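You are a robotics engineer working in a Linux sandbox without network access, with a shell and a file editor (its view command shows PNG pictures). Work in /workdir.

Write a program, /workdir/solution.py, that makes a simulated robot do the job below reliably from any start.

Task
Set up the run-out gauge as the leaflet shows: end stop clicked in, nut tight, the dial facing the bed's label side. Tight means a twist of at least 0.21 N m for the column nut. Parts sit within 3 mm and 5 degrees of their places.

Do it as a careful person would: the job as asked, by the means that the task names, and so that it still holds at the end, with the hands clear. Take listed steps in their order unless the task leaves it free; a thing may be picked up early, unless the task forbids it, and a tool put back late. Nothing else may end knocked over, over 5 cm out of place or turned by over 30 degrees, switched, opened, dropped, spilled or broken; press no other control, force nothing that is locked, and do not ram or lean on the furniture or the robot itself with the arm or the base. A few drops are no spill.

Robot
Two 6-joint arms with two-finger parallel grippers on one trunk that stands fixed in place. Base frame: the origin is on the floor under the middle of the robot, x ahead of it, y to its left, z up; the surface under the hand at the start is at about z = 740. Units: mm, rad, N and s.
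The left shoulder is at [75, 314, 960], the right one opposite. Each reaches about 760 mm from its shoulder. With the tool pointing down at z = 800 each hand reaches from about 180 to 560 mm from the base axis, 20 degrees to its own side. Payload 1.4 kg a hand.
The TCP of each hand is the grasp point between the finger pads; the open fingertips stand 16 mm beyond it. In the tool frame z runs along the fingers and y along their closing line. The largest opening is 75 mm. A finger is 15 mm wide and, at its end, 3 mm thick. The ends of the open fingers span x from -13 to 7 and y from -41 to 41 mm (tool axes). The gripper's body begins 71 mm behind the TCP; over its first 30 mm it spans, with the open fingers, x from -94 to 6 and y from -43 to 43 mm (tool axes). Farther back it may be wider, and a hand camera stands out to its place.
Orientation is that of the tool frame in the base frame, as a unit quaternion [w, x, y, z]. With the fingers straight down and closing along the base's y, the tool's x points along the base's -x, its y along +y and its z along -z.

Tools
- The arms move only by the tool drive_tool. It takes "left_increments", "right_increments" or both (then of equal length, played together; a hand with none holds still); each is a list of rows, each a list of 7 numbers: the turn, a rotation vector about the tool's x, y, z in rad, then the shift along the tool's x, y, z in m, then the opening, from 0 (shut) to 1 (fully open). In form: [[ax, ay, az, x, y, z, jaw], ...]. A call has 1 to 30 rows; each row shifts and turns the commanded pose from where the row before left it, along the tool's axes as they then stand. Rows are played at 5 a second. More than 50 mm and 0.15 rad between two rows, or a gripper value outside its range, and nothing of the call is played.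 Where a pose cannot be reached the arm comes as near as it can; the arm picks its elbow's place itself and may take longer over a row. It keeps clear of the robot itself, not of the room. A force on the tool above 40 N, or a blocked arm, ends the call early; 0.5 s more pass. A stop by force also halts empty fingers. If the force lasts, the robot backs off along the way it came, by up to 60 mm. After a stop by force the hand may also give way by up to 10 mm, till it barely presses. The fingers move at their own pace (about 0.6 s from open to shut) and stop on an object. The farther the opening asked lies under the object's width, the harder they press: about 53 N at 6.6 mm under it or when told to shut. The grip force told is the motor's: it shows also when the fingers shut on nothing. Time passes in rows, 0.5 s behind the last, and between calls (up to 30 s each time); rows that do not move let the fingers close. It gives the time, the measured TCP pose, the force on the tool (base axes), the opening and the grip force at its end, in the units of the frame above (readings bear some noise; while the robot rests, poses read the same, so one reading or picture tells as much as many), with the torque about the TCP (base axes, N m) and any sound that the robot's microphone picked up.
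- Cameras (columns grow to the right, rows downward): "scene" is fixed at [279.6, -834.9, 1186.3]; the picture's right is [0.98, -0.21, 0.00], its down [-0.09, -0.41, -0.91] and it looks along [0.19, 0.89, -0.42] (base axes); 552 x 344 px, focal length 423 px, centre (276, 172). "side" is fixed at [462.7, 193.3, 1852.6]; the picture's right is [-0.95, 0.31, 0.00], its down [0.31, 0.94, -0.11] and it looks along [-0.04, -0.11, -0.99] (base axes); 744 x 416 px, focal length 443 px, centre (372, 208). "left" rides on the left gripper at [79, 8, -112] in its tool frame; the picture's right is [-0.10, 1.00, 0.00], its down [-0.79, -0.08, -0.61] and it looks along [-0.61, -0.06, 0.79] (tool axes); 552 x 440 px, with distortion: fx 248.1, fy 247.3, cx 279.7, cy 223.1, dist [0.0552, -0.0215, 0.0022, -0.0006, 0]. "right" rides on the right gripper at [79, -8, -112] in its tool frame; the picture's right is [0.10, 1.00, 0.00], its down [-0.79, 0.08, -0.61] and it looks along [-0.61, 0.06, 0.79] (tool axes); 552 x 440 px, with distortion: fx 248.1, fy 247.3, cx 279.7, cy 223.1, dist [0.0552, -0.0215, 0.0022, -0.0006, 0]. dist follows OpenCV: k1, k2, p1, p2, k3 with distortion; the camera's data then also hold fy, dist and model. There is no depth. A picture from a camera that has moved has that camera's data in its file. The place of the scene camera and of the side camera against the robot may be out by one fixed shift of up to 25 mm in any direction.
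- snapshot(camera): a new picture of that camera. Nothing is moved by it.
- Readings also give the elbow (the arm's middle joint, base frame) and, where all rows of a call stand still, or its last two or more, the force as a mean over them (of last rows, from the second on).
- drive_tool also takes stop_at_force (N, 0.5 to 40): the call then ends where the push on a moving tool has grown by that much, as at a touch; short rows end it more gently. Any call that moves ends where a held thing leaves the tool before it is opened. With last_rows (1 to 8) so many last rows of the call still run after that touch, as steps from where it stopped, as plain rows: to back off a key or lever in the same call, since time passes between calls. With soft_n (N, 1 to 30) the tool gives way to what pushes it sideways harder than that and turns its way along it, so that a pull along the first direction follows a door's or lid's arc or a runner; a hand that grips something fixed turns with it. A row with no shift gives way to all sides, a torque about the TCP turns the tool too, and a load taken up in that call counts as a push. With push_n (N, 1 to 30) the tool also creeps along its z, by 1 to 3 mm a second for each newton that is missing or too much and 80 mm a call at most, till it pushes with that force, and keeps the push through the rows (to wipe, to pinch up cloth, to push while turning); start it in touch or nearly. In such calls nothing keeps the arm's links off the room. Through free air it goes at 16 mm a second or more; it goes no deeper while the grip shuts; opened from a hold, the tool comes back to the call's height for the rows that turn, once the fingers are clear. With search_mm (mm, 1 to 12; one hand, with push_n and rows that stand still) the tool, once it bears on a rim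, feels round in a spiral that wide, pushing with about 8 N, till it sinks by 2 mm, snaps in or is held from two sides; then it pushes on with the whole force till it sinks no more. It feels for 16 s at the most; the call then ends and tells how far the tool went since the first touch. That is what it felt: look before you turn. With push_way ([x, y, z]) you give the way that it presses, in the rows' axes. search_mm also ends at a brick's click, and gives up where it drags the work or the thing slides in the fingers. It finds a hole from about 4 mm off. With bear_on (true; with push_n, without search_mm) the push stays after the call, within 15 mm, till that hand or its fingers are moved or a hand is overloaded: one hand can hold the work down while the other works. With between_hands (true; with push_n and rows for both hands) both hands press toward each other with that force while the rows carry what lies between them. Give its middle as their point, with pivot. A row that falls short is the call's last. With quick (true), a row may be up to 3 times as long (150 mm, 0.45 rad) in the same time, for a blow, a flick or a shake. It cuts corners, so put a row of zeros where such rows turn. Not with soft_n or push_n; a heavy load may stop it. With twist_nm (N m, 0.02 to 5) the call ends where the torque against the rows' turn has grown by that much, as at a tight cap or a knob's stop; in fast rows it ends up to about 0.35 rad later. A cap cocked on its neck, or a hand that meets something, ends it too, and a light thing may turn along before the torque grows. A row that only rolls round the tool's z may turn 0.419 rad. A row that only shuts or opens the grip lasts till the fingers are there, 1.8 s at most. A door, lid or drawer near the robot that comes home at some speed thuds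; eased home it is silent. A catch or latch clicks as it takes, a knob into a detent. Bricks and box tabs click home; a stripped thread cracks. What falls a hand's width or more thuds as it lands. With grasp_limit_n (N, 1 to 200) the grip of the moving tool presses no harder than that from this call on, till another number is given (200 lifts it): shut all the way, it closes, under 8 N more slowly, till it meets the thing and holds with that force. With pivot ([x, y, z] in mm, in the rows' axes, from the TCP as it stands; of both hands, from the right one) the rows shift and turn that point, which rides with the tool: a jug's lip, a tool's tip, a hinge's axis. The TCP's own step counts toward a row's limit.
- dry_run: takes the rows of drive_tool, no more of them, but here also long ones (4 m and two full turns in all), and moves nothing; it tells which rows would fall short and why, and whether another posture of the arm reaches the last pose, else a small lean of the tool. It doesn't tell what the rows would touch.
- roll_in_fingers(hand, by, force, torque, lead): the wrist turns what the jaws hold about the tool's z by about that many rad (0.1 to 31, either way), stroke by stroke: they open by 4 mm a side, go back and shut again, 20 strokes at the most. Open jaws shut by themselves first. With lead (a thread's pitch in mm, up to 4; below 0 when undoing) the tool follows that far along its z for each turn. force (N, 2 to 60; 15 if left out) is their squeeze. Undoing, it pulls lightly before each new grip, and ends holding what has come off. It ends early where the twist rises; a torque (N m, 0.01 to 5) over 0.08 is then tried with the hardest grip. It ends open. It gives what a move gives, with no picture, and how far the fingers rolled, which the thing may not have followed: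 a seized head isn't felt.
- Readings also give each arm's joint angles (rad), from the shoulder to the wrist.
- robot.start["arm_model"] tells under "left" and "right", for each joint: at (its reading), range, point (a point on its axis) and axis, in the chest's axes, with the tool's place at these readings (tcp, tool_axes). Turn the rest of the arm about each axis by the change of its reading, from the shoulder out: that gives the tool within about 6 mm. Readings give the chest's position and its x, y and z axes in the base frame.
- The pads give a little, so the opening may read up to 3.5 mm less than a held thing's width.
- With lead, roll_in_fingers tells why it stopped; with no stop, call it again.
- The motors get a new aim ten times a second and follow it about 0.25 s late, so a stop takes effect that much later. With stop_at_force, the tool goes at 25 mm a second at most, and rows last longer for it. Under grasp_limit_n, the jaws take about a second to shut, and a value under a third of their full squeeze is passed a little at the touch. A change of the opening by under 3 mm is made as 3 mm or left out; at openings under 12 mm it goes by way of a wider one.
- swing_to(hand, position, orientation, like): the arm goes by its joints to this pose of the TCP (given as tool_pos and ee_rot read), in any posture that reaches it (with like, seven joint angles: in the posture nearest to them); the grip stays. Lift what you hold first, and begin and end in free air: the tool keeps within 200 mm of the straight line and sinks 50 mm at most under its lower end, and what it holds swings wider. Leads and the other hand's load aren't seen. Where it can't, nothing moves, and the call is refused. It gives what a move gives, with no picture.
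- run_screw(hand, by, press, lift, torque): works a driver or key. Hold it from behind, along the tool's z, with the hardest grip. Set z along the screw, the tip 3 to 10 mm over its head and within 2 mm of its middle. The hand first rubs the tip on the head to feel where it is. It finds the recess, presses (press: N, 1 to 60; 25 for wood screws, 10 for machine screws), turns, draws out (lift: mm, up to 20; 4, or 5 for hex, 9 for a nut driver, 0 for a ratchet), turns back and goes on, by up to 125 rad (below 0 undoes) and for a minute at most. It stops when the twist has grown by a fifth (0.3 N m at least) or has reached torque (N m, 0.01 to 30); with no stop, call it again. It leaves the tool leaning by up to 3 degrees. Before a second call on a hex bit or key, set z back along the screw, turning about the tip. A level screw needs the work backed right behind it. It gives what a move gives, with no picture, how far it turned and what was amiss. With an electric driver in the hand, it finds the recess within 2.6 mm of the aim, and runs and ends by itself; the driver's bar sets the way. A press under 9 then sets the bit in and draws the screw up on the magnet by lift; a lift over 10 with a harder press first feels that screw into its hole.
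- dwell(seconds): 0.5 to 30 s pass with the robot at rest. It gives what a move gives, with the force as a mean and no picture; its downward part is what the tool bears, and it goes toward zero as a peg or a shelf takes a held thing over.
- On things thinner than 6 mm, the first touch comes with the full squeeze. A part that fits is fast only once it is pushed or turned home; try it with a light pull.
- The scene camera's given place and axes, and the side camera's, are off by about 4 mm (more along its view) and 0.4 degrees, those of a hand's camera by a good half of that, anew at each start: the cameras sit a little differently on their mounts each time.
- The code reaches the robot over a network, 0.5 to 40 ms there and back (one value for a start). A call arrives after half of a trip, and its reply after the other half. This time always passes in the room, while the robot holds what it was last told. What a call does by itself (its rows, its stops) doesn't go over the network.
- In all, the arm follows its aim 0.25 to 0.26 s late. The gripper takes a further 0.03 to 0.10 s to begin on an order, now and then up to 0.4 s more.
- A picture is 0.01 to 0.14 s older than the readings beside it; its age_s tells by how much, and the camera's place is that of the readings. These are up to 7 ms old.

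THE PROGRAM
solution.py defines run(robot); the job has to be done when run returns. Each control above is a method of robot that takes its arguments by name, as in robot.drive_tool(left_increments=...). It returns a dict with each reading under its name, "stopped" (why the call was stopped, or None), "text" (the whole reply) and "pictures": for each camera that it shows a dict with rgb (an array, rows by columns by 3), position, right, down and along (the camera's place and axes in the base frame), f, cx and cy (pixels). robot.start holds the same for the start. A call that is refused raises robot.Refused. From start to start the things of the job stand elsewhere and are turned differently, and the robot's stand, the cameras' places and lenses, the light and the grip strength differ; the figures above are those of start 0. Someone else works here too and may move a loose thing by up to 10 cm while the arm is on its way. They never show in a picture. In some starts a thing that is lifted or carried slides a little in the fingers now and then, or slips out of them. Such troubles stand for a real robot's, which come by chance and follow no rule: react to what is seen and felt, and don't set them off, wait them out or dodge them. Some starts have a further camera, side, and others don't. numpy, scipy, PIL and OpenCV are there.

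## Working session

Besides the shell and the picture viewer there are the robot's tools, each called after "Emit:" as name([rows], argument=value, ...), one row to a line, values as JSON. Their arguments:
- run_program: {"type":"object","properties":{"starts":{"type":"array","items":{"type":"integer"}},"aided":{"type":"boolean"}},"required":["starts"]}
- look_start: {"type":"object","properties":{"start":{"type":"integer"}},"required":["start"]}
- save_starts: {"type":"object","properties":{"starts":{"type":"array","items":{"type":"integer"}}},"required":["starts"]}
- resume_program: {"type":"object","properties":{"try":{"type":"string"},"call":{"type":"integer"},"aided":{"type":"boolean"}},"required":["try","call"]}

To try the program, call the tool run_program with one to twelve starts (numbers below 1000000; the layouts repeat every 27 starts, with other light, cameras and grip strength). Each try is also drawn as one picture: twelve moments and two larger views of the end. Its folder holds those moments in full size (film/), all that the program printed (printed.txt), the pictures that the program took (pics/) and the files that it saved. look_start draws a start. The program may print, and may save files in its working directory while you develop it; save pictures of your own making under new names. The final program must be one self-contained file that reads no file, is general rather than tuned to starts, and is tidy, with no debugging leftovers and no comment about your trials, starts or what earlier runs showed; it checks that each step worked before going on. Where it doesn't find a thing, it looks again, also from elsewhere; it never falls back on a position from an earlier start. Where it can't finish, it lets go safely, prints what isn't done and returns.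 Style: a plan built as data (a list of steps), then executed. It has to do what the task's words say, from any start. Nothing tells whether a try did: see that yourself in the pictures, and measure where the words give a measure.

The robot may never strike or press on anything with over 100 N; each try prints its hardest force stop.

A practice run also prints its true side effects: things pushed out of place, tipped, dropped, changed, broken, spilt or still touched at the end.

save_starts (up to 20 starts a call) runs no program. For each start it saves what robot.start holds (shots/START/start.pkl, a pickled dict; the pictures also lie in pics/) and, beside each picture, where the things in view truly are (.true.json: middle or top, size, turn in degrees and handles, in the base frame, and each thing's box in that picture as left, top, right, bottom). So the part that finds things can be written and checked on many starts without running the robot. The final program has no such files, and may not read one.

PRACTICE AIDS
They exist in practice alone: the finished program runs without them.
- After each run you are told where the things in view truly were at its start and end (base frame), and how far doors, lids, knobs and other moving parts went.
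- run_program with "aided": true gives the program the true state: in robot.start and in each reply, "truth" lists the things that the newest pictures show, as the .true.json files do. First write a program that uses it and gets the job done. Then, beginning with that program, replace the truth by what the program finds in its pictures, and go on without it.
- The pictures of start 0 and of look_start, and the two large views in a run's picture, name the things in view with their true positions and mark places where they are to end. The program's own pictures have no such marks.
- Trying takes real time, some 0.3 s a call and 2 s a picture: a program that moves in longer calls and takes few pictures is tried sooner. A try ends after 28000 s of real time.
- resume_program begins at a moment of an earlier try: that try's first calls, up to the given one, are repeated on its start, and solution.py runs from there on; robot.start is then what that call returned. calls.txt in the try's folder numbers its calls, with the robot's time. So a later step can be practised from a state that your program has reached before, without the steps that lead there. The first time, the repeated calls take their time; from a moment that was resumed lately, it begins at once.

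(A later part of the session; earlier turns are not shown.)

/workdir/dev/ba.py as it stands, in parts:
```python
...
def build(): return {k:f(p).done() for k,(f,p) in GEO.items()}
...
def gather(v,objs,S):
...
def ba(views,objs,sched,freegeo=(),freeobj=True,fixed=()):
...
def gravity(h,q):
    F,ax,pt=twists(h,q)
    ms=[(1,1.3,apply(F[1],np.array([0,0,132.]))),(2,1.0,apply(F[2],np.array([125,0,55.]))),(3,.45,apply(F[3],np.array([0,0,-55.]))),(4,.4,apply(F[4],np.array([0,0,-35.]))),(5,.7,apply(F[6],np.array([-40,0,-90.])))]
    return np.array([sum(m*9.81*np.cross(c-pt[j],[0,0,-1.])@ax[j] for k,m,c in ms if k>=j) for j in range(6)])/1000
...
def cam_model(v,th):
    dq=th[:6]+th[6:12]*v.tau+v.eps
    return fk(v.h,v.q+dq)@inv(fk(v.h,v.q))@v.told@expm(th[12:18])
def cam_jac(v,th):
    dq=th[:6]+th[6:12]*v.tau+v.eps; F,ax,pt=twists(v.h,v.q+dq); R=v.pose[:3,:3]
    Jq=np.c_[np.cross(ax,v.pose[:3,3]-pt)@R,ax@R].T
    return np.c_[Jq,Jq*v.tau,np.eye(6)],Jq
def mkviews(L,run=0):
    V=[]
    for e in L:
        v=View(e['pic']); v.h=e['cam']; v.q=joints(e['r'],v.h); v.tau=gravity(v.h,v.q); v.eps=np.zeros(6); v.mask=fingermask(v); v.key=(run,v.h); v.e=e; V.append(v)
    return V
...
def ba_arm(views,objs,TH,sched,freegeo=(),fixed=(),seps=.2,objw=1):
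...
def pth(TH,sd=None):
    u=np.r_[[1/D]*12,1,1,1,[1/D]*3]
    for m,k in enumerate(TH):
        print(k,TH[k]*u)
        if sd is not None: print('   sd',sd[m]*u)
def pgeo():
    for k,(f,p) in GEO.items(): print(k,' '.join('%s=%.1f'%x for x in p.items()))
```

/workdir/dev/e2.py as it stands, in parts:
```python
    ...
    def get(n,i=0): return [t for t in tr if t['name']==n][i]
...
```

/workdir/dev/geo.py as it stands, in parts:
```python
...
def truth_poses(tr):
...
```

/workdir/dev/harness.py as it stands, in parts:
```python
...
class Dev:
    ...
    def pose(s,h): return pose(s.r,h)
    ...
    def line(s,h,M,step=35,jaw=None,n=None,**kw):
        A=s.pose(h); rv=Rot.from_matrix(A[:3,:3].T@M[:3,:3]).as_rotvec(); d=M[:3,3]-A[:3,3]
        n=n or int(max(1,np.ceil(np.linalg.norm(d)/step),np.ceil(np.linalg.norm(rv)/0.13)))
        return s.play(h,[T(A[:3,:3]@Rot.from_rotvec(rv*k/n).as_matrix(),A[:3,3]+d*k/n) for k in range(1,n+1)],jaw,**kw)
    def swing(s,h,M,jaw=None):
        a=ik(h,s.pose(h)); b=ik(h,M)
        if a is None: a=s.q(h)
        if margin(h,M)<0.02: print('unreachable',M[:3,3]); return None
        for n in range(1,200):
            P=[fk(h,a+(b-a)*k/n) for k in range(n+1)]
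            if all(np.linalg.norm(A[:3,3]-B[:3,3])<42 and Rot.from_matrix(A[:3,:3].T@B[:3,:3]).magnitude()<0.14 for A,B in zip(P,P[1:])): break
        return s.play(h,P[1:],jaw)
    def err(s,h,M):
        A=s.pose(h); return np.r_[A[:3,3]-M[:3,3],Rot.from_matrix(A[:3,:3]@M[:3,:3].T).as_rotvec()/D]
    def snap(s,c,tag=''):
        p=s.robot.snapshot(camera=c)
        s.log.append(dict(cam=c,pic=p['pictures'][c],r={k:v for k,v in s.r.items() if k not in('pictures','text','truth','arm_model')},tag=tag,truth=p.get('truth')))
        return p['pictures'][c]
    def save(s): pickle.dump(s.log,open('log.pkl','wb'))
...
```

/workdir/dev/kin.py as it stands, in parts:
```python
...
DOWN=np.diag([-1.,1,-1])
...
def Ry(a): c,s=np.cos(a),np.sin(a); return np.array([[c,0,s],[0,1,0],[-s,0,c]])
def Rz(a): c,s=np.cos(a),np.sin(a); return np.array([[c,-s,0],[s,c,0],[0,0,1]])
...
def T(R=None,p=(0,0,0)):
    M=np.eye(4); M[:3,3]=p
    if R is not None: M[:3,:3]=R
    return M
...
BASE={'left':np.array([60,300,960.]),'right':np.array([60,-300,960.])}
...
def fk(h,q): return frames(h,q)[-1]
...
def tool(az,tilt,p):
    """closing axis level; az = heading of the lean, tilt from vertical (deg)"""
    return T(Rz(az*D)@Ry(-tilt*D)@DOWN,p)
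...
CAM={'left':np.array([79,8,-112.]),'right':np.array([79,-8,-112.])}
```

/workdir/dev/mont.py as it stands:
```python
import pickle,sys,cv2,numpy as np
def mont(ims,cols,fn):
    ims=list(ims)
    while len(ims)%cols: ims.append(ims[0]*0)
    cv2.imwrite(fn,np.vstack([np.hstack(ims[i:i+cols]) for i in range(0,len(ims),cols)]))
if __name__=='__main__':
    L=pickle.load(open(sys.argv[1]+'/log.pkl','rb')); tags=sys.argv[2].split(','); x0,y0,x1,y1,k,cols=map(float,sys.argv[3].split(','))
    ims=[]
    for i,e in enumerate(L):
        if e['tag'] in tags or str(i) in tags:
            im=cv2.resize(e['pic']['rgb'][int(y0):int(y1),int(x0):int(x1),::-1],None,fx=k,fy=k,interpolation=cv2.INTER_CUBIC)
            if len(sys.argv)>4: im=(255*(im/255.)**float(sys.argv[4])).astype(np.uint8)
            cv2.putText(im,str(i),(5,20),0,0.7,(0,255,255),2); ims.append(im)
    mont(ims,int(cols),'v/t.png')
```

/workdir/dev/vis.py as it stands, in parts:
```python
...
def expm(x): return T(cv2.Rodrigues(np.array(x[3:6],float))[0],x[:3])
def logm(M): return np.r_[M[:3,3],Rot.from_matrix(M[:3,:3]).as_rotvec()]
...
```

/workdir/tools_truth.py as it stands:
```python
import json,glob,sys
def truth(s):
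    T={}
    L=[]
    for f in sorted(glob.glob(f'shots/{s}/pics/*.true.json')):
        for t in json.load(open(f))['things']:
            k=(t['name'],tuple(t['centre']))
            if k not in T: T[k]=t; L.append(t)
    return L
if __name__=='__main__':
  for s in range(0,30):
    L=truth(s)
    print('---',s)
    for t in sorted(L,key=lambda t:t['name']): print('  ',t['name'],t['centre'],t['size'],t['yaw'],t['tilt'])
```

View /workdir/v/t.png

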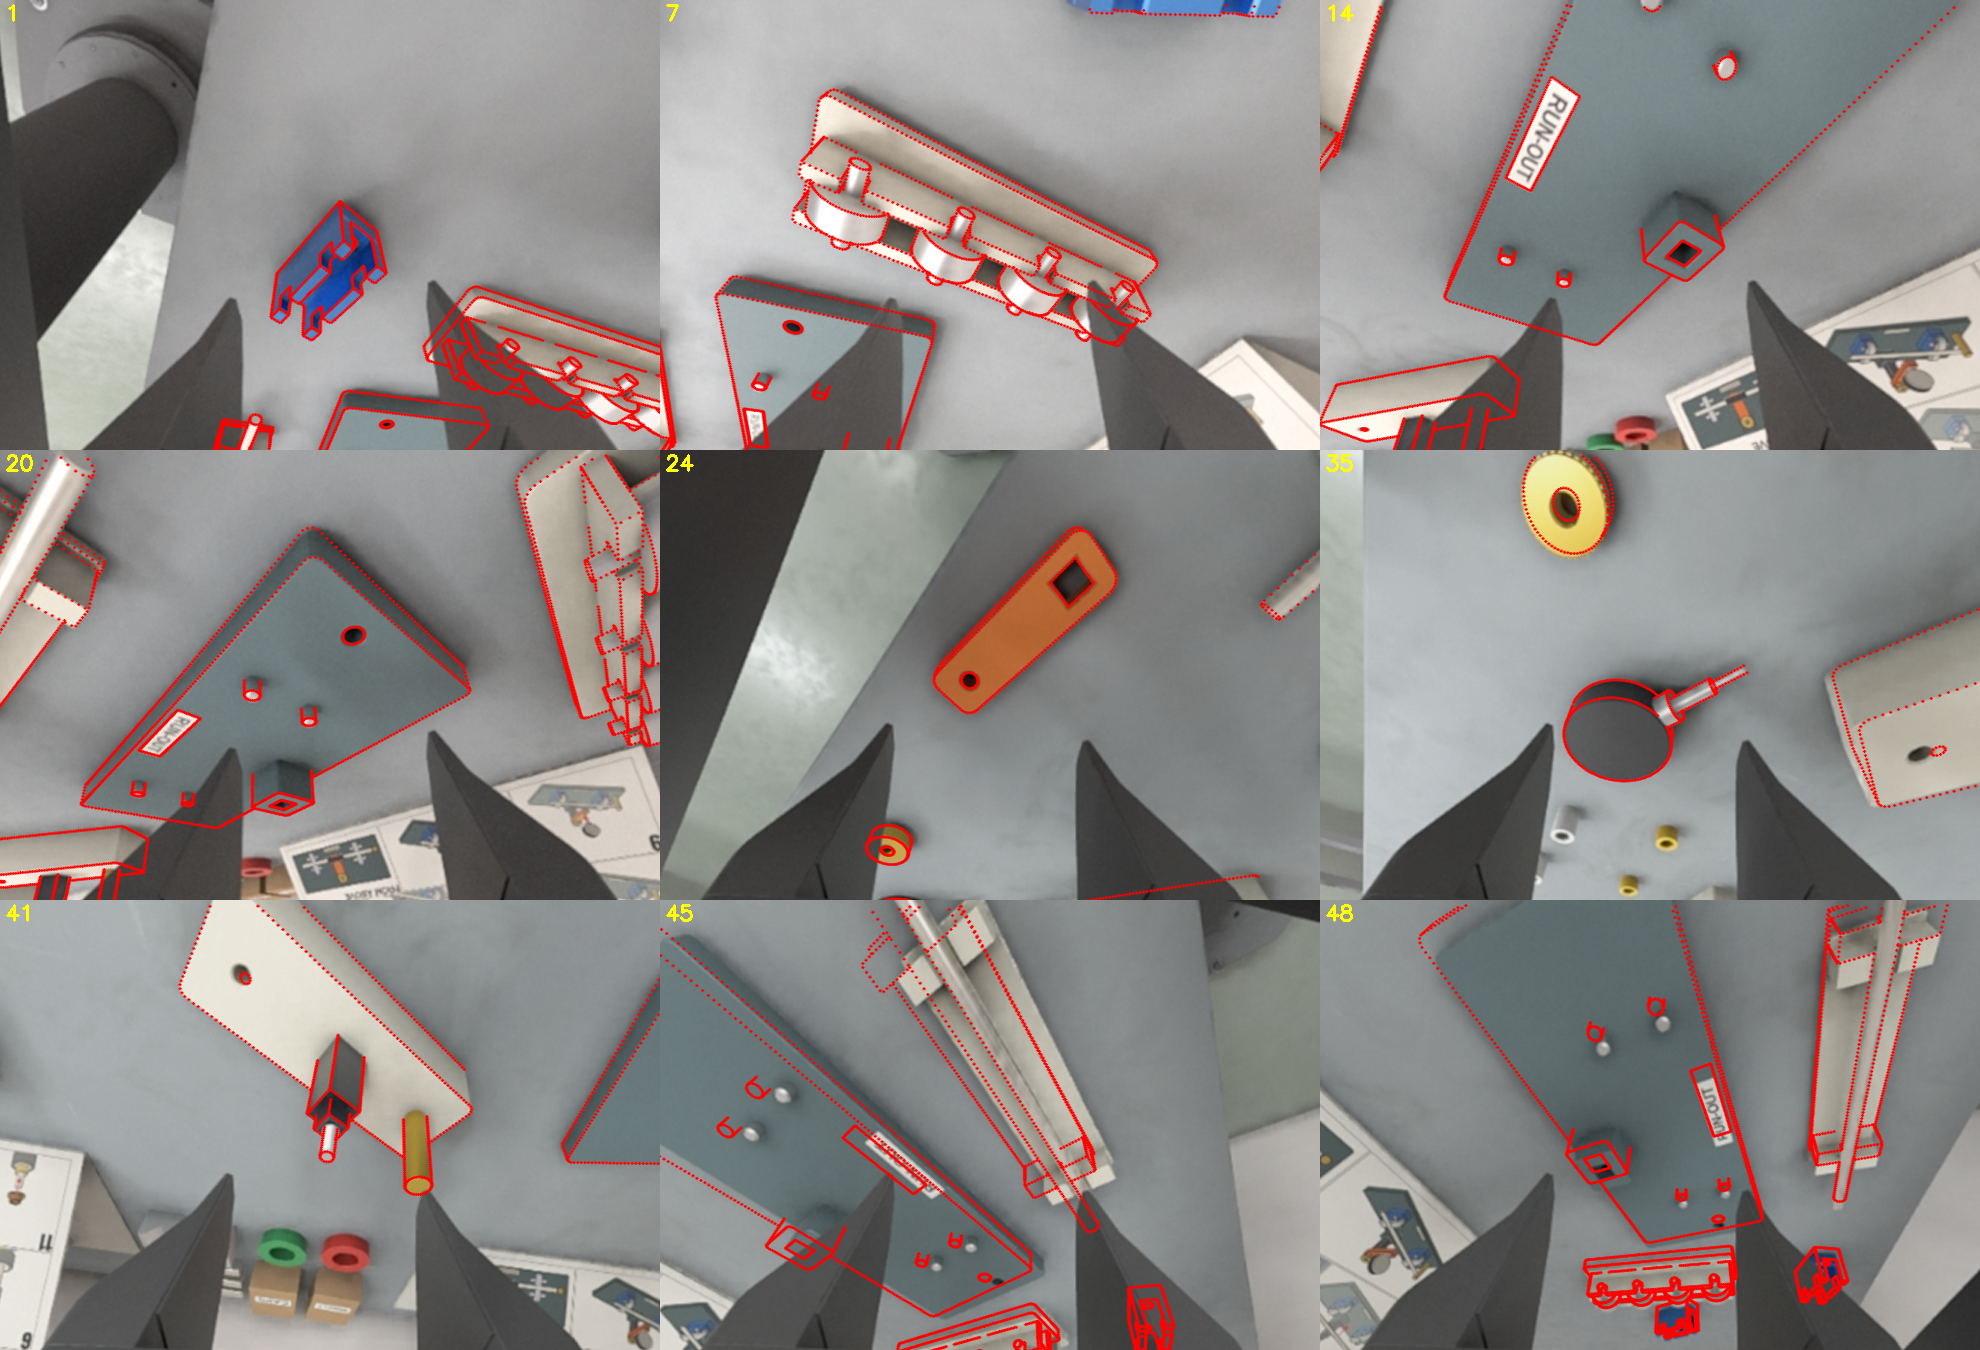

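```bash
cd /workdir; cat >> dev/vis.py <<'E'
def edge_fields(view):
    """thin edges as doubled-angle vectors, at three blurs"""
    if not hasattr(view,'fields'):
        im=cv2.GaussianBlur(view.img,(0,0),.7); m=im.mean(-1,keepdims=True); im=np.dstack([m,1.2*(im-m)])
        gx,gy=cv2.Sobel(im,-1,1,0)/8,cv2.Sobel(im,-1,0,1)/8
        a,b=(gx*gx-gy*gy).sum(-1),2*(gx*gy).sum(-1); g2=np.hypot(a,b)+1e-6; g=np.sqrt(g2)
        ridge=np.maximum(g-cv2.GaussianBlur(g,(0,0),2.),0); w=ridge**2/(ridge**2+2.**2)
        f=np.dstack([w*a/g2,w*b/g2]); view.fields={s:cv2.GaussianBlur(f,(0,0),s)*np.hypot(1,s) for s in (.7,1.5,3)}
    return view.fields
def search(view,uv,n,J2,cov,rng,count=2500):
    """best shift x ~ N(0,cov) such that uv + J2 x lies on edges"""
    F=edge_fields(view); d=np.c_[n[:,0]**2-n[:,1]**2,2*n[:,0]*n[:,1]].astype('f4')
    w,V=np.linalg.eigh(cov); A=V*np.sqrt(np.maximum(w,0)); B=(J2@A).reshape(-1,len(w))
    U,s,Vt=np.linalg.svd(B,full_matrices=False); s=s/np.sqrt(len(uv)); k=max(1,int((s>.3).sum())); s=s[:k]; A=A@Vt[:k].T; B=(B@Vt[:k].T).astype('f4')
    def score(z,blur):
        p=(z.astype('f4')@B.T).reshape(len(z),-1,2)+uv.astype('f4')
        return np.einsum('kni,ni->k',cv2.remap(F[blur],p,None,cv2.INTER_LINEAR),d)/len(uv)-.004*(z*z).sum(1)
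    z=rng.standard_normal((count,k))*1.2; z[0]=0; keep=40
    for blur,jit in ((3,0),(3,2.),(1.5,1.5),(1.5,1.),(.7,.7),(.7,.4)):
        if jit: z=np.r_[z,np.repeat(z,15,0)+rng.standard_normal((15*len(z),k))*np.minimum(jit/s,.5)]
        sc=score(z,blur); o=np.argsort(-sc)[:keep]; z=z[o]; keep=max(15,keep-5)
    return A@z[0],sc[o[0]]
def jac2(v,Q):
    z=Q[:,2]; J=np.zeros((len(Q),2,3)); J[:,0,0]=v.f[0]/z; J[:,1,1]=v.f[1]/z; J[:,:,2]=-v.f*Q[:,:2]/(z*z)[:,None]; return J
E
cat >> dev/ba.py <<'E'
def reacquire(views,objs,TH,sd):
    S=build(); rng=np.random.default_rng(0)
    for c,v in enumerate(views):
        v.eps=np.zeros(6); v.pose=cam_model(v,TH[v.key]); G=gather(v,objs,S)
        if not G: continue
        Q,uv,n=[np.vstack([g[k] for g in G]) for k in (3,4,5)]; w=np.concatenate([g[6] for g in G])/Q[:,2]
        sel=rng.choice(len(uv),min(350,len(uv)),replace=False,p=w/w.sum()); Q,uv,n=Q[sel],uv[sel],n[sel]
        J=jac2(v,Q); Jc=np.concatenate([-J,-np.cross(Q[:,None],J)],-1)@cam_jac(v,TH[v.key])[1]
        v.eps,v.score=search(v,uv,n,Jc,np.diag((np.array(sd)*D)**2),rng); del v.fields
        v.pose=cam_model(v,TH[v.key])
def peps(views):
    last={}
    for i,v in enumerate(views):
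        dq=v.q-last.get(v.key,v.q); last[v.key]=v.q
        print('%2d %s %.2f'%(i,v.h[0],v.st[0]/max(v.st[2],1)),'eps',v.eps/D,'dq',dq,'tau',v.tau[1:])
E
cat > dev/ba4.py <<'E'
exec(open('dev/ba.py').read())
L=[e for e in pickle.load(open('runs/007_start19/log.pkl','rb')) if e['tag']!='jaw']
_,objs,TH,eps=pickle.load(open('dev/ba3.pkl','rb'))
GEO['holder'][1].update(hx=56,hd=9)
views=mkviews(L)
t=time.time(); reacquire(views,objs,TH,[1,.3,.3,.5,.8,1]); print(time.time()-t)
FIX=[('bed','L')]
ba_arm(views,objs,TH,[(5,2),(5,1.5),(5,1.5),(4,1)],freegeo=list(GEO),fixed=FIX,seps=.6)
reacquire(views,objs,TH,[1,.3,.3,.5,.8,1])
sd=ba_arm(views,objs,TH,[(5,2),(5,1.5),(4,1),(4,1),(4,1),(3,.7),(3,.7)],freegeo=list(GEO),fixed=FIX,seps=.6)
pth(TH,sd); pgeo(); peps(views)
pickle.dump(([v.pose for v in views],objs,TH,[v.eps for v in views]),open('dev/ba4.pkl','wb'))
json.dump({k:p for k,(f,p) in GEO.items()},open('dev/geo.json','w'))
E
time python3 dev/ba4.py
```

```text
4.35094428062439
5 2 rms 0.552 inl 0.533
5 1.5 rms 0.412 inl 0.528
5 1.5 rms 0.398 inl 0.534
4 1 rms 0.321 inl 0.489
5 2 rms 0.521 inl 0.544
5 1.5 rms 0.399 inl 0.535
4 1 rms 0.317 inl 0.492
4 1 rms 0.307 inl 0.497
4 1 rms 0.303 inl 0.500
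3 0.7 rms 0.251 inl 0.452
3 0.7 rms 0.245 inl 0.457
(0, 'left') [ 0.58  1.39 -0.32  1.69  2.93  1.36  0.   -0.02 -0.13 -0.33  0.05  0.   -0.87 -1.56  0.31  0.01  0.01  0.03]
   sd [0.13 0.49 1.   0.29 0.15 0.27 0.01 0.05 0.2  0.37 0.71 0.8  0.71 0.8  0.91 0.14 0.19 0.2 ]
(0, 'right') [ 0.88  1.51 -0.73  2.16  1.95 -4.49  0.   -0.01 -0.11 -0.92 -0.22 -0.    2.15  1.5  -1.44 -0.25  0.08 -0.08]
   sd [0.13 0.47 0.69 0.31 0.14 0.27 0.01 0.05 0.15 0.36 0.68 0.8  0.69 0.87 0.86 0.13 0.18 0.2 ]
bed L=290.0 W=124.2 t=16.4 r=5.2 sw=34.1 sh=44.1 sr=3.3 sy=36.1 hw=14.1 pd=7.9 ph=26.3 px=75.2 cy=-22.0 py=19.0 ed=10.1 ex=-128.6 ey=-22.3 lw=56.5 lh=13.3 ly=-51.8
stand w=26.9 l=57.1 b=14.6 t=6.1 nz=30.3 h=40.2 n0=12.2 n1=20.9 hd=8.1 hy=19.0
rack w=60.4 l=184.7 b=10.5 r=4.7 wl=176.4 nw=8.9 wo=13.4 wi=7.3 z=34.0 h=40.2 d=7.7 D=32.4 ww=14.2 al=39.7
holder l=168.7 w=56.3 h=40.5 r=4.7 hd=7.5 hx=54.5 cw=18.8 c1=89.1 tw=11.9 c2=100.7 sd=6.4 c3=120.2 ed=14.6 e1=98.4 ex=-62.2
arm w=26.1 l=86.4 h=12.2 r=5.6 sq=12.2 sy=29.1 hd=8.1 hy=-29.1
nut d=27.9 h=12.6 hd=8.5
dial D=56.0 h=15.9 z=7.8 d1=16.1 z1=35.0 d2=7.9 z2=55.8 d3=3.5 z3=72.0
rest l=156.7 w=44.2 b=4.0 r=2.8 t=12.2 pw=42.1 x=68.2 nw=9.2 h=24.7 z=23.2 d=9.0 L=238.8
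 0 l 0.51 eps [-0.63  0.26 -0.09 -0.49 -0.08 -0.4 ] dq [0. 0. 0. 0. 0. 0.] tau [ 5.01  4.14 -0.   -0.03  0.  ]
 1 l 0.41 eps [ 0.29  0.1   0.26 -0.71  0.15  0.04] dq [-0.33 -0.1   0.07 -0.08 -0.12  0.43] tau [ 4.47  4.41  0.17  0.06 -0.  ]
 2 l 0.43 eps [-0.   -0.29  0.22 -0.55 -0.19  0.06] dq [ 0.    0.37 -0.44  0.18  0.11  0.81] tau [ 7.47  4.44 -0.01  0.01 -0.  ]
 3 l 0.35 eps [ 0.13  0.17  1.02 -1.26  0.01  0.24] dq [ 0.   -0.75  0.67 -0.31  0.    0.  ] tau [ 2.26  5.3   0.64  0.   -0.  ]
 4 l 0.42 eps [ 0.11 -0.09  0.5  -0.66 -0.12  0.21] dq [ 0.02  0.36 -0.2   0.11  0.13  0.78] tau [ 4.34  4.45  0.21 -0.06 -0.  ]
 5 l 0.54 eps [ 0.81 -0.2   0.27 -0.47 -0.25  0.69] dq [-0.33  0.12 -0.09  0.11 -0.12  0.46] tau [ 4.99  4.12 -0.01  0.02  0.  ]
 6 l 0.52 eps [-0.14  0.3  -0.97  0.6  -0.05  0.18] dq [ 0.41  0.57 -0.91  0.33 -0.   -2.63] tau [10.09  4.94  0.01 -0.03  0.  ]
 7 l 0.52 eps [ 0.22 -0.06 -0.19  0.24 -0.09  0.08] dq [-0.17 -0.03  0.08 -0.16 -0.12  0.6 ] tau [ 9.98  5.03  0.18  0.06 -0.  ]
 8 l 0.62 eps [ 0.08 -0.11 -0.28  0.05 -0.27  0.09] dq [-0.01  0.5  -0.92  0.52  0.11  0.78] tau [12.68  5.14 -0.01  0.01 -0.  ]
 9 l 0.42 eps [0.29 0.09 0.24 0.05 0.11 0.21] dq [-0.   -0.95  1.68 -1.34  0.02  0.01] tau [ 6.61  5.01  0.95 -0.01  0.  ]
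10 l 0.41 eps [ 0.36 -0.24 -0.06  0.33 -0.11  0.38] dq [ 0.    0.42 -0.75  0.81  0.11  0.76] tau [ 9.84  5.07  0.2  -0.06 -0.  ]
11 l 0.48 eps [ 0.58 -0.13 -0.15  0.15 -0.07  0.36] dq [-0.17  0.07 -0.1   0.16 -0.12  0.61] tau [10.15  4.91 -0.01  0.02  0.  ]
12 l 0.46 eps [-0.28  0.11 -0.42  0.46  0.37  0.02] dq [ 0.59  0.07 -0.23 -0.01 -0.31 -2.49] tau [11.05  5.38  0.27  0.17  0.  ]
13 l 0.45 eps [-0.38  0.06 -0.1   0.4   0.06 -0.31] dq [ 0.04 -0.09  0.2  -0.23  0.11  0.56] tau [10.56  5.44  0.45  0.11 -0.  ]
14 l 0.43 eps [-0.36 -0.11  0.26  0.19 -0.04 -0.34] dq [ 0.05 -0.01 -0.05 -0.01  0.2   0.55] tau [10.7   5.61  0.55 -0.    0.  ]
15 l 0.51 eps [-0.18  0.11 -0.26  0.45 -0.01 -0.23] dq [-0.01  0.27 -0.5   0.41  0.08  0.49] tau [12.06  5.43  0.28 -0.04 -0.  ]
16 l 0.48 eps [ 0.17  0.15 -0.5   0.48  0.11 -0.06] dq [-0.03  0.01 -0.01  0.08  0.06  0.51] tau [11.99  5.29  0.13 -0.07  0.  ]
17 l 0.43 eps [-0.43 -0.01  0.59 -0.25  0.   -0.49] dq [ 0.2  -0.52  1.05 -1.01  0.28 -0.44] tau [ 8.78  5.39  0.87 -0.22  0.  ]
18 l 0.41 eps [ 0.28  0.23 -0.66  0.37  0.45  0.11] dq [-0.16  0.49 -0.98  1.05 -0.25  1.  ] tau [11.73  5.17  0.01 -0.09 -0.  ]
19 l 0.56 eps [ 0.12 -0.07 -0.25  0.1   0.19  0.06] dq [-0.19 -0.03  0.19 -0.14 -0.17 -1.11] tau [11.43  5.04 -0.05  0.01  0.  ]
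20 l 0.39 eps [-0.31  0.1   0.3  -0.05 -0.03 -0.23] dq [ 0.07 -0.63  1.06 -0.97 -0.01 -0.45] tau [ 7.18  5.09  0.84  0.   -0.  ]
21 l 0.45 eps [-0.07 -0.24  0.12  0.08 -0.01 -0.07] dq [-0.01  0.35 -0.6   0.68  0.15  1.  ] tau [ 9.7   5.01  0.16 -0.07 -0.  ]
22 l 0.40 eps [-0.37 -0.04  0.16  0.3   0.01 -0.27] dq [ 0.06  0.09 -0.08 -0.42 -0.14 -1.  ] tau [10.94  5.64  0.81 -0.    0.  ]
23 l 0.47 eps [-0.26 -0.02 -0.03  0.29  0.03 -0.26] dq [ 0.1   0.16 -0.32  0.42  0.46  1.07] tau [11.71  5.46  0.4  -0.27 -0.  ]
24 r 0.57 eps [ 0.6  -0.29  0.28 -0.51  0.2   0.43] dq [0. 0. 0. 0. 0. 0.] tau [ 4.29  3.86 -0.02  0.02  0.  ]
25 r 0.43 eps [-0.89  0.05  0.29 -0.66  0.24 -0.66] dq [ 0.34 -0.1   0.08 -0.12  0.11 -0.43] tau [ 3.74  4.11  0.19 -0.06 -0.  ]
26 r 0.61 eps [-0.61 -0.09 -0.46  0.08  0.45 -0.49] dq [ 0.02  0.38 -0.42  0.15 -0.1  -0.77] tau [ 6.75  4.04 -0.01 -0.01  0.  ]
27 r 0.53 eps [-0.72  0.74 -0.28 -0.39  0.52 -0.72] dq [ 0.   -0.36  0.41 -0.15 -0.14 -0.78] tau [ 3.82  4.08  0.17  0.06 -0.  ]
28 r 0.49 eps [-1.12  0.54 -0.21 -0.46  0.55 -0.86] dq [ 0.18  0.03 -0.03  0.04  0.06 -0.21] tau [3.96 4.   0.1  0.02 0.  ]
29 r 0.50 eps [ 1.25 -0.23  0.49 -0.23 -1.04  0.86] dq [-1.32  0.09 -0.1   0.07  0.06  2.22] tau [ 4.65  3.96  0.01  0.03 -0.  ]
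30 r 0.50 eps [ 0.75 -0.44  0.45 -0.19 -0.51  0.74] dq [ 0.32 -0.06  0.08 -0.13  0.13 -0.46] tau [ 4.27  4.04  0.17 -0.06  0.  ]
31 r 0.55 eps [ 0.31 -0.39 -0.14 -0.06 -0.55  0.36] dq [ 0.02  0.34 -0.42  0.18 -0.11 -0.77] tau [ 7.13  4.12 -0.   -0.01  0.  ]
32 r 0.44 eps [ 0.78  0.14  0.   -0.36 -0.42  0.89] dq [ 0.01 -0.35  0.41 -0.16 -0.13 -0.77] tau [ 4.3   4.1   0.17  0.06 -0.  ]
33 r 0.57 eps [ 0.08  0.13 -0.3  -0.39 -0.35  0.23] dq [ 0.34  0.07 -0.06  0.09  0.12 -0.45] tau [ 4.64  3.91  0.01 -0.02  0.  ]
34 r 0.54 eps [ 1.53 -0.74  0.86 -0.09 -0.44  1.07] dq [-0.71  0.28 -0.36  0.08  0.    2.53] tau [ 7.15  4.13  0.    0.03 -0.  ]
35 r 0.53 eps [ 0.72 -0.5   0.41  0.24 -0.58  0.94] dq [ 0.24 -0.07  0.07 -0.12  0.12 -0.53] tau [ 6.81  4.32  0.19 -0.06 -0.  ]
36 r 0.76 eps [ 0.36 -0.5   0.06 -0.25 -0.75  0.48] dq [ 0.01  0.34 -0.52  0.29 -0.11 -0.77] tau [ 9.58  4.58 -0.02 -0.01  0.  ]
37 r 0.50 eps [ 0.61 -0.02  0.53  0.08 -0.52  0.77] dq [-0.01 -0.62  0.97 -0.87 -0.03 -0.01] tau [ 4.57  4.36  0.83  0.01 -0.  ]
38 r 0.53 eps [ 0.56 -0.35  0.15 -0.01 -0.7   0.7 ] dq [ 0.02  0.26 -0.44  0.56 -0.09 -0.75] tau [6.67 4.35 0.21 0.05 0.  ]
39 r 0.63 eps [ 0.15 -0.27 -0.46  0.12 -0.9   0.3 ] dq [ 0.25  0.1  -0.08  0.12  0.1  -0.56] tau [ 7.15  4.07 -0.01 -0.02 -0.  ]
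40 r 0.43 eps [-0.16 -0.46  0.55 -0.08 -0.04 -0.32] dq [ 0.46 -0.24 -0.13  0.11  0.47  2.33] tau [ 6.55  5.37  0.42 -0.26  0.  ]
41 r 0.52 eps [ 0.28 -0.42  0.21  0.49 -0.09  0.17] dq [-0.3   0.18 -0.24 -0.03 -0.45 -1.01] tau [ 8.2   5.6   0.57 -0.01  0.  ]
42 r 0.36 eps [ 0.66  1.04  1.05 -0.8   0.23  0.41] dq [-0.02 -0.92  1.03 -0.61 -0.02 -0.01] tau [ 1.48  6.15  1.27  0.   -0.  ]
43 r 0.44 eps [ 0.64 -0.19  0.38 -0.13 -0.32  0.72] dq [-0.29  0.73 -0.77  0.62 -0.45 -1.02] tau [6.47 5.37 0.43 0.26 0.  ]
44 r 0.45 eps [-0.97 -0.09  0.26  0.06  0.58 -0.92] dq [ 1.26  0.2  -0.11  0.06  0.59  1.84] tau [ 7.71  4.97  0.19 -0.07 -0.  ]
45 r 0.46 eps [-0.97  0.03  0.03  0.27  0.44 -0.95] dq [-0.04  0.14 -0.19  0.   -0.13 -0.81] tau [ 8.92  5.15  0.27 -0.    0.  ]
46 r 0.48 eps [-0.62  0.45 -0.3   0.27  0.69 -0.79] dq [-0.05 -0.1   0.16  0.01 -0.13 -0.83] tau [ 7.93  4.93  0.17  0.06 -0.  ]
47 r 0.38 eps [-0.22  0.45 -1.24  0.81  0.59 -0.07] dq [-0.33  0.28 -0.66  0.36 -0.21 -0.38] tau [10.37  5.37  0.21  0.19  0.  ]
48 r 0.39 eps [-0.6   0.33 -0.35  0.56  0.24 -0.48] dq [ 0.07 -0.19  0.32 -0.28  0.13  0.6 ] tau [ 9.22  5.54  0.44  0.12 -0.  ]
49 r 0.38 eps [-0.79  0.12 -0.03  0.45  0.08 -0.82] dq [ 0.11  0.03 -0.06 -0.04  0.21  0.61] tau [ 9.61  5.68  0.56 -0.    0.  ]
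50 r 0.42 eps [-0.48  0.32 -0.96  0.65  0.53 -0.43] dq [ 0.    0.35 -0.56  0.4   0.09  0.51] tau [11.58  5.39  0.25 -0.04 -0.  ]
51 r 0.45 eps [-0.08  0.39 -1.1   0.63  0.79 -0.23] dq [-0.01  0.03 -0.06  0.1   0.06  0.52] tau [11.61  5.26  0.13 -0.07  0.  ]
52 r 0.36 eps [-0.98 -0.22  1.28 -0.66  0.14 -1.37] dq [ 0.28 -0.7   1.18 -0.91  0.33 -0.36] tau [ 7.04  5.6   0.78 -0.25  0.  ]
53 r 0.44 eps [-0.03  0.55 -1.5   0.68  1.06 -0.21] dq [-0.22  0.73 -1.25  1.03 -0.3   0.93] tau [11.62  5.1   0.   -0.09 -0.  ]
real	0m39.291s
user	1m6.249s
sys	0m1.701s
```

```bash
cd /workdir; cat > dev/ba5.py <<'E'
exec(open('dev/ba.py').read())
sys.path.insert(0,'.')
from tools_truth import truth
L=[e for e in pickle.load(open('runs/007_start19/log.pkl','rb')) if e['tag']!='jaw']
poses,objs,TH,eps=pickle.load(open('dev/ba4.pkl','rb'))
views=mkviews(L)
for v,C in zip(views,poses): v.pose=C; v.told0=v.told; v.told=C.copy()
tp=truth_poses(truth(19))
for (k,M),(k2,N) in zip(objs,tp): print(k,logm(inv(N)@M)*[1,1,1,1/D,1/D,1/D])
ba(views,objs,[(3,.7)]*4,freeobj=False)
pickle.dump([(v.h,v.q,v.told0,v.pose,v.H) for v in views],open('dev/poses19.pkl','wb'))
E
python3 dev/ba5.py; cat > dev/armfit.py <<'E'
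exec(open('dev/ba.py').read())
from scipy.optimize import least_squares
def fit(P,terms,verbose=True):
    h=P[0][0]; tau=[gravity(h,p[1]) for p in P]; qm=np.array([0,.5,1.6,.7,np.pi/2,0])
    size=dict(off=6,mount=6,grav=6,base=3,tilt=3,slope=6,quad=6,tool=3,sin=6,cos=6,sin2=6,cos2=6,sign=6,dirn=6); sd=dict(off=3*D,mount=np.r_[[2.]*3,[.25*D]*3],grav=1*D,base=20,tilt=2*D,slope=2*D,quad=2*D,tool=20,sin=2*D,cos=2*D,sin2=2*D,cos2=2*D,sign=1*D,dirn=D)
    W=[np.linalg.cholesky(np.linalg.inv(np.linalg.inv(p[4])*3+np.diag(np.r_[[.15]*3,[.03*D]*3]**2))).T for p in P]
    def unpack(x):
        d={k:np.zeros(n) for k,n in size.items()}; i=0
        for t in terms: d[t]=x[i:i+size[t]]*sd[t]; i+=size[t]
        return d
    def errs(x):
        d=unpack(x); out=[]; last=P[0][1]
        for (h,q,told,C,H),t in zip(P,tau):
            dq=d['off']+d['grav']*t+d['slope']*(q-qm)+d['quad']*(q-qm)**2+d['sin']*np.sin(q)+d['cos']*np.cos(q)+d['sin2']*np.sin(2*q)+d['cos2']*np.cos(2*q)+d['sign']*np.tanh(t/.05)+d['dirn']*np.tanh((q-last)/.02); last=q
            F=fk(h,q); B=T(None,BASE[h])
            M=B@expm(np.r_[d['base'],d['tilt']])@inv(B)@fk(h,q+dq)@T(None,d['tool'])@inv(F)@told@expm(d['mount'])
            out.append(logm(inv(C)@M))
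        return out
    f=lambda x: np.r_[np.concatenate([w@e for w,e in zip(W,errs(x))]),x]
    s=least_squares(f,np.zeros(sum(size[t] for t in terms)),loss='soft_l1',f_scale=2)
    r=f(s.x)[:6*len(P)]; print(h,'+'.join(terms),'cost %.0f'%s.cost,'rms %.2f'%np.sqrt((r**2).mean()),'med %.2f'%np.median(abs(r)))
    if verbose:
        for t in terms: v=unpack(s.x)[t]; print('    ',t,v*([1,1,1,1/D,1/D,1/D] if t=='mount' else 1 if t in('base','tool') else 1/D))
    return errs(s.x)
if __name__=='__main__':
  A=pickle.load(open('dev/poses19.pkl','rb'))
  for h in ('left','right'):
    P=[p for p in A if p[0]==h]
    for terms in (['off','mount'],['off','mount','grav'],['off','mount','base'],['off','mount','tool'],['off','mount','slope'],['off','mount','dirn'],['off','mount','base','grav'],['off','mount','slope','grav'],['off','mount','base','grav','slope'],['off','mount','base','grav','dirn']): fit(P,terms,len(terms)>3)
E
OMP_NUM_THREADS=1 python3 dev/armfit.py
```

```text
bed [-0.31 -1.84  0.    0.    0.   -0.05]
stand [-2.8  -0.74  0.    0.    0.   -0.08]
stand [2.04 2.4  0.   0.   0.   0.15]
arm [-2.34 -0.96  0.    0.    0.   -0.18]
dial [  -0.14  -23.56    0.     -0.     -0.   -179.77]
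nut [2.04 1.78 0.   0.   0.   0.  ]
rest [ 0.24 -2.16  0.    0.    0.   -0.09]
holder [ 1.81 -1.06  0.    0.    0.    0.42]
rack [-0.48 -2.4   0.    0.    0.   -0.21]
3 0.7 rms 0.244 inl 0.459
3 0.7 rms 0.242 inl 0.460
3 0.7 rms 0.241 inl 0.461
3 0.7 rms 0.241 inl 0.461
left off+mount cost 1048 rms 6.67 med 3.61
left off+mount+grav cost 898 rms 5.91 med 3.19
left off+mount+base cost 523 rms 3.86 med 2.34
left off+mount+tool cost 1047 rms 6.67 med 3.61
left off+mount+slope cost 739 rms 4.83 med 2.93
left off+mount+dirn cost 788 rms 5.54 med 2.67
left off+mount+base+grav cost 409 rms 3.14 med 2.08
     off [ 0.57 -1.06  0.31  1.93  2.96  1.29]
     mount [-0.24 -3.39  0.04 -0.06 -0.01 -0.05]
     base [ 6.63 -3.34 -3.32]
     grav [ 0.    0.07  0.02  0.34  0.06 -0.02]
left off+mount+slope+grav cost 655 rms 4.44 med 2.72
     off [ 0.94  1.04 -2.28  2.04  2.9   1.32]
     mount [-0.77 -4.31  0.91 -0.11  0.06  0.02]
     slope [-0.82  0.11  0.55  0.73 -1.9  -0.12]
     grav [ 0.    0.01  0.12  0.91 -2.9  -0.01]
left off+mount+base+grav+slope cost 360 rms 2.92 med 1.85
     off [ 0.68 -0.64 -0.09  2.04  2.98  1.32]
     mount [-0.23 -2.99 -0.37 -0.04 -0.02 -0.05]
     base [ 5.71 -3.01 -4.2 ]
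     grav [ 0.    0.04  0.04  0.34  0.38 -0.01]
     slope [-0.28  0.16  0.   -0.03  0.12 -0.09]
left off+mount+base+grav+dirn cost 258 rms 2.35 med 1.33
     off [ 0.55 -0.87  0.06  1.96  2.96  1.31]
     mount [-0.28 -2.67 -0.18 -0.08 -0.02 -0.05]
     base [ 5.63 -3.05 -4.09]
     grav [ 0.    0.06  0.03  0.42  0.25 -0.01]
     dirn [-0.15 -0.02  0.01  0.03 -0.03 -0.01]
right off+mount cost 3068 rms 14.37 med 6.21
right off+mount+grav cost 2966 rms 13.98 med 6.19
right off+mount+base cost 937 rms 4.89 med 3.16
right off+mount+tool cost 3067 rms 14.38 med 6.23
right off+mount+slope cost 2295 rms 10.34 med 5.95
right off+mount+dirn cost 2886 rms 13.69 med 6.74
right off+mount+base+grav cost 800 rms 4.41 med 2.59
     off [ 0.98 -0.64  0.87  1.61  2.09 -4.43]
     mount [ 0.55  0.89 -2.62 -0.5   0.09  0.02]
     base [11.46  2.6  -0.38]
     grav [ 0.    0.05  0.05  0.25 -0.4   0.04]
right off+mount+slope+grav cost 2266 rms 10.12 med 5.90
     off [ 1.27 -1.38 -1.32  2.82  1.9  -4.43]
     mount [ 1.12 -1.53  0.85 -0.34  0.02 -0.03]
     slope [-1.36 -2.28 -0.15 -1.14  0.43 -0.25]
     grav [-0.    0.27 -0.07  0.2   0.67  0.06]
right off+mount+base+grav+slope cost 773 rms 4.32 med 2.38
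     off [ 0.98 -2.48  0.66  2.17  2.08 -4.44]
     mount [ 0.51  1.54 -3.26 -0.42  0.12  0.03]
     base [11.05  2.54 -3.35]
     grav [ 0.    0.26 -0.02  0.14 -0.19  0.02]
     slope [-0.07 -1.05  0.31  0.09  0.34 -0.1 ]
right off+mount+base+grav+dirn cost 719 rms 4.15 med 2.28
     off [ 0.99 -0.69  0.84  1.62  2.11 -4.47]
     mount [ 0.53  1.47 -3.   -0.54  0.11  0.03]
     base [11.53  2.7  -1.08]
     grav [-0.    0.06  0.06  0.19  0.02 -0.  ]
     dirn [-0.12 -0.05  0.01  0.01 -0.03 -0.07]
```

```bash
cd /workdir; python3 - <<'E'
s=open('dev/ba.py').read()
s=s.replace("NP=18","NP=29")
s=s.replace("dq=th[:6]+th[6:12]*v.tau+v.eps","dq=th[:6]+th[6:12]*v.tau+v.eps+th[23:29]*v.dirn")
s=s.replace("return fk(v.h,v.q+dq)@inv(fk(v.h,v.q))@v.told@expm(th[12:18])","return T(None,BASE[v.h])@expm(np.r_[th[18:23],0])@T(None,-BASE[v.h])@fk(v.h,v.q+dq)@inv(fk(v.h,v.q))@v.told@expm(th[12:18])")
s=s.replace("return np.c_[Jq,Jq*v.tau,np.eye(6)],Jq","E=np.eye(3)[:2]; return np.c_[Jq,Jq*v.tau,np.eye(6),np.r_[R.T,np.zeros((3,3))],np.c_[np.cross(E,v.pose[:3,3]-BASE[v.h])@R,E@R].T,Jq*v.dirn],Jq")
s=s.replace("v.e=e; V.append(v)","v.e=e; v.dirn=e.get('dirn',np.tanh((v.q-last.get(v.h,v.q))/.01)); last[v.h]=v.q; V.append(v)").replace("    V=[]\n","    V=[]; last={}\n")
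s=s.replace("[2.]*3,[.25*D]*3]","[2.]*3,[.25*D]*3,[10.]*3,[.5*D]*2,[.3*D]*6]").replace("u=np.r_[[1/D]*12,1,1,1,[1/D]*3]","u=np.r_[[1/D]*12,1,1,1,[1/D]*3,1,1,1,[1/D]*8]")
s=s.replace("print(k,TH[k]*u)","print(k,*[f'{n} {x}' for n,x in zip(('off','grav','mount','base','dirn'),np.split(TH[k]*u,[6,12,18,23]))])")
open('dev/ba.py','w').write(s)
E
cat > dev/ba6.py <<'E'
exec(open('dev/ba.py').read())
sys.path.insert(0,'.')
from tools_truth import truth
L=[e for e in pickle.load(open('runs/007_start19/log.pkl','rb')) if e['tag']!='jaw']
objs=truth_poses(truth(19))
for o in objs:
    if o[0]=='dial': o[1]=o[1]@T(Rz(np.pi),(0,22,0))
views=mkviews(L)
def th(off,base): return np.r_[np.array(off)*D,np.array([0,.06,.03,.3,0,0])*D,np.zeros(6),base,np.zeros(8)]
TH={(0,'left'):th([.57,-1.06,.31,1.93,2.96,1.29],[8,-5,-3]),(0,'right'):th([.98,-.64,.87,1.6,2.1,-4.4],[13,4,0])}
FIX=[('bed','L')]
reacquire(views,objs,TH,[.6,.3,.3,.5,.6,.6])
ba_arm(views,objs,TH,[(5,2),(5,1.5),(5,1.5)],fixed=FIX,seps=.3,objw=3)
reacquire(views,objs,TH,[.4,.2,.2,.3,.3,.3])
sd=ba_arm(views,objs,TH,[(5,2),(5,1.5),(4,1),(4,1),(4,1),(3,.7),(3,.7)],freegeo=list(GEO),fixed=FIX,seps=.15)
pth(TH,sd); pgeo(); print('eps sd',np.std([v.eps/D for v in views],0)); print(np.array([v.st[0]/max(v.st[2],1) for v in views]))
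for (k,M),(k2,N) in zip(objs,truth_poses(truth(19))): print(k,(logm(inv(N)@M)*[1,1,1,1/D,1/D,1/D])[[0,1,5]],end='; ')
print(); print(np.array([v.eps/D for v in views])[::3].T)
pickle.dump(([v.pose for v in views],objs,TH,[v.eps for v in views]),open('dev/ba6.pkl','wb'))
json.dump({k:p for k,(f,p) in GEO.items()},open('dev/geo.json','w'))
E
OMP_NUM_THREADS=1 python3 dev/ba6.py
```

```text
5 2 rms 0.570 inl 0.500
5 1.5 rms 0.387 inl 0.510
5 1.5 rms 0.374 inl 0.515
5 2 rms 0.475 inl 0.528
5 1.5 rms 0.381 inl 0.513
4 1 rms 0.306 inl 0.473
4 1 rms 0.299 inl 0.477
4 1 rms 0.297 inl 0.477
3 0.7 rms 0.248 inl 0.432
3 0.7 rms 0.244 inl 0.434
(0, 'left') off [ 0.61 -0.08 -0.13  2.01  2.79  1.36] grav [0.   0.04 0.03 0.43 0.51 0.  ] mount [-0.25 -2.82  0.19 -0.09 -0.03 -0.03] base [ 7.63 -2.13 -4.   -0.05 -0.52] dirn [-0.14 -0.01  0.02  0.04 -0.07 -0.05]
   sd [0.07 0.28 0.48 0.2  0.12 0.25 0.01 0.02 0.11 0.16 0.43 0.8  0.55 0.52 0.51 0.05 0.15 0.19 0.42 0.41 1.25 0.12 0.14 0.04 0.04 0.05 0.06 0.04 0.04]
(0, 'right') off [ 0.71  0.2   0.29  1.94  1.89 -4.57] grav [0.   0.03 0.09 0.19 0.47 0.  ] mount [ 0.55  0.99 -1.61 -0.47  0.15  0.04] base [10.88  4.23 -2.07 -0.06 -0.97] dirn [-0.12 -0.05  0.   -0.01 -0.08 -0.09]
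   sd [0.06 0.24 0.3  0.18 0.08 0.25 0.01 0.02 0.07 0.18 0.39 0.8  0.54 0.55 0.51 0.06 0.15 0.19 0.37 0.35 0.93 0.07 0.07 0.04 0.04 0.04 0.05 0.04 0.04]
bed L=290.0 W=124.1 t=16.5 r=5.3 sw=34.0 sh=44.1 sr=3.3 sy=36.2 hw=14.1 pd=7.9 ph=26.4 px=75.2 cy=-21.9 py=19.0 ed=10.1 ex=-128.6 ey=-22.2 lw=56.5 lh=13.3 ly=-51.7
stand w=26.8 l=57.1 b=14.4 t=6.1 nz=30.2 h=40.1 n0=12.2 n1=20.9 hd=8.0 hy=19.0
rack w=60.4 l=184.6 b=10.5 r=4.7 wl=176.3 nw=8.9 wo=13.4 wi=7.3 z=34.0 h=40.2 d=7.7 D=32.4 ww=14.2 al=39.7
holder l=168.2 w=56.3 h=40.5 r=4.6 hd=7.3 hx=54.4 cw=18.8 c1=89.2 tw=11.9 c2=100.6 sd=6.5 c3=120.1 ed=14.6 e1=98.5 ex=-62.0
arm w=26.0 l=86.0 h=12.5 r=5.5 sq=12.1 sy=28.9 hd=8.0 hy=-29.0
nut d=27.8 h=12.8 hd=8.4
dial D=54.7 h=16.2 z=9.5 d1=15.1 z1=33.7 d2=8.0 z2=55.2 d3=4.3 z3=72.1
rest l=156.7 w=44.2 b=4.3 r=2.8 t=12.2 pw=42.1 x=68.2 nw=9.2 h=25.0 z=23.4 d=9.0 L=238.8
eps sd [0.08 0.04 0.05 0.06 0.06 0.06]
[0.51 0.41 0.43 0.35 0.42 0.55 0.51 0.52 0.61 0.42 0.41 0.48 0.47 0.46 0.43 0.51 0.48 0.43 0.42 0.56 0.39 0.46 0.41 0.47 0.59 0.42 0.62 0.53 0.48 0.22 0.4  0.26 0.33 0.38 0.24 0.26 0.37 0.26 0.25
 0.25 0.29 0.52 0.33 0.43 0.47 0.46 0.48 0.41 0.4  0.39 0.43 0.45 0.37 0.46]
bed [ 0.13  0.47 -0.12]; stand [-0.24  0.13 -0.16]; stand [0.6  0.01 0.06]; arm [-0.26 -0.07 -0.25]; dial [   0.64   20.8  -178.43]; nut [ 0.14  0.27 -0.  ]; rest [ 0.17  0.18 -0.18]; holder [0.41 0.19 0.22]; rack [-0.24  0.22 -0.3 ]; 
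[[-0.14 -0.02  0.08  0.1   0.02 -0.17  0.09 -0.18  0.18  0.05  0.01 -0.03  0.01  0.02  0.08 -0.16 -0.08  0.05]
 [ 0.02 -0.02  0.02  0.05 -0.03  0.03  0.01 -0.07  0.06  0.1  -0.03 -0.03  0.06 -0.01 -0.02 -0.04  0.02  0.01]
 [ 0.04 -0.02 -0.1  -0.09  0.01  0.04 -0.05  0.04  0.01  0.   -0.03  0.01 -0.05 -0.01 -0.08  0.04  0.02  0.04]
 [ 0.02  0.01  0.02  0.02  0.04  0.02 -0.04  0.03  0.04 -0.03  0.01  0.03 -0.16 -0.05 -0.01  0.05 -0.02 -0.01]
 [-0.06  0.01 -0.    0.2   0.09 -0.07  0.06 -0.06 -0.02  0.08  0.03 -0.07 -0.   -0.01 -0.06 -0.07  0.02  0.02]
 [ 0.02  0.05  0.12  0.12  0.04 -0.07  0.04 -0.04 -0.06 -0.05 -0.05  0.03  0.1   0.01  0.01 -0.06  0.01  0.09]]
```

```bash
cd /workdir
cat >> dev/harness.py <<'E'
def aim(h,target,az,tilt,dist,up=22,roll=0):
    R=Rz(az*D)@Ry(-tilt*D)@DOWN@Rz(roll*D)
    return T(R,np.array(target,float)-R@(CAM[h]+dist*np.array([-np.sin(up*D),0,np.cos(up*D)])))
E
cat > dev/e3.py <<'E'
def run(robot):
    d=Dev(robot)
    # gripper from the side
    for az in (0,-90):
        d.swing('right',tool(30,20,[300,-250,950]))
        d.swing('left',tool(az,0,[330,80,900]),0.3)
        for a,t,dist,tz in ((90,60,230,940),(90,60,175,900),(60,60,230,940)):
            M=aim('right',[350,80,tz],a,t,dist,22)
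            if d.swing('right',M): d.snap('right','grip')
    d.swing('right',tool(0,20,[300,-300,950]))
    h='left'; M=tool(-20,35,[520,120,860]); d.swing(h,M,0); print('arrive',d.err(h,M))
    R=M[:3,:3]
    for ax in range(3):
        for step,n in ((.5,10),(-.5,20),(.5,10)):
            out=[]
            for k in range(n):
                v=np.eye(3)[ax]*step; M[:3,3]+=v
                d.r=robot.drive_tool(left_increments=[[0,0,0,*map(float,R.T@v/1000),0]])
                out.append(d.err(h,M))
            out=np.array(out); print('axis',ax,'step',step,'err',out[:,ax],'other max',np.abs(np.delete(out,ax,1)).max(0))
    # dither
    for amp in (2,4):
      for k in range(4):
        v=np.random.randn(3)*2; M[:3,3]+=v
        d.r=robot.drive_tool(left_increments=[[0,0,0,*map(float,R.T@v/1000),0]]); e0=d.err(h,M)
        w=np.array([1,1,1.]); pos=[w*amp*(-.72)**i for i in range(8)]+[w*0]; prev=w*0; rows=[]
        for p in pos: rows.append([0,0,0,*map(float,R.T@(p-prev)/1000),0]); prev=p
        d.r=robot.drive_tool(left_increments=rows); print('dither',amp,e0,d.err(h,M))
    # press on the table
    M=tool(20,30,[560,440,790]); d.swing(h,tool(20,30,[560,440,860])); d.line(h,M); R=M[:3,:3]
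    d.r=robot.drive_tool(left_increments=[[0,0,0,*map(float,R.T@[0,0,-.005]),0]]*10,stop_at_force=8); print(d.r['text'])
    for v in [-1]*2+[-2]*6+[2]*10:
        d.r=robot.drive_tool(left_increments=[[0,0,0,*map(float,R.T@[0,0,v/1000]),0]]+[[0.]*7]*2); print(v,d.r['left_tool_pos'],d.r['left_contact_force'],d.r['left_torque'],d.r['stopped'])
    d.save()
E
cat dev/kin.py dev/harness.py dev/e3.py > solution.py
```

```text
(no output)
```

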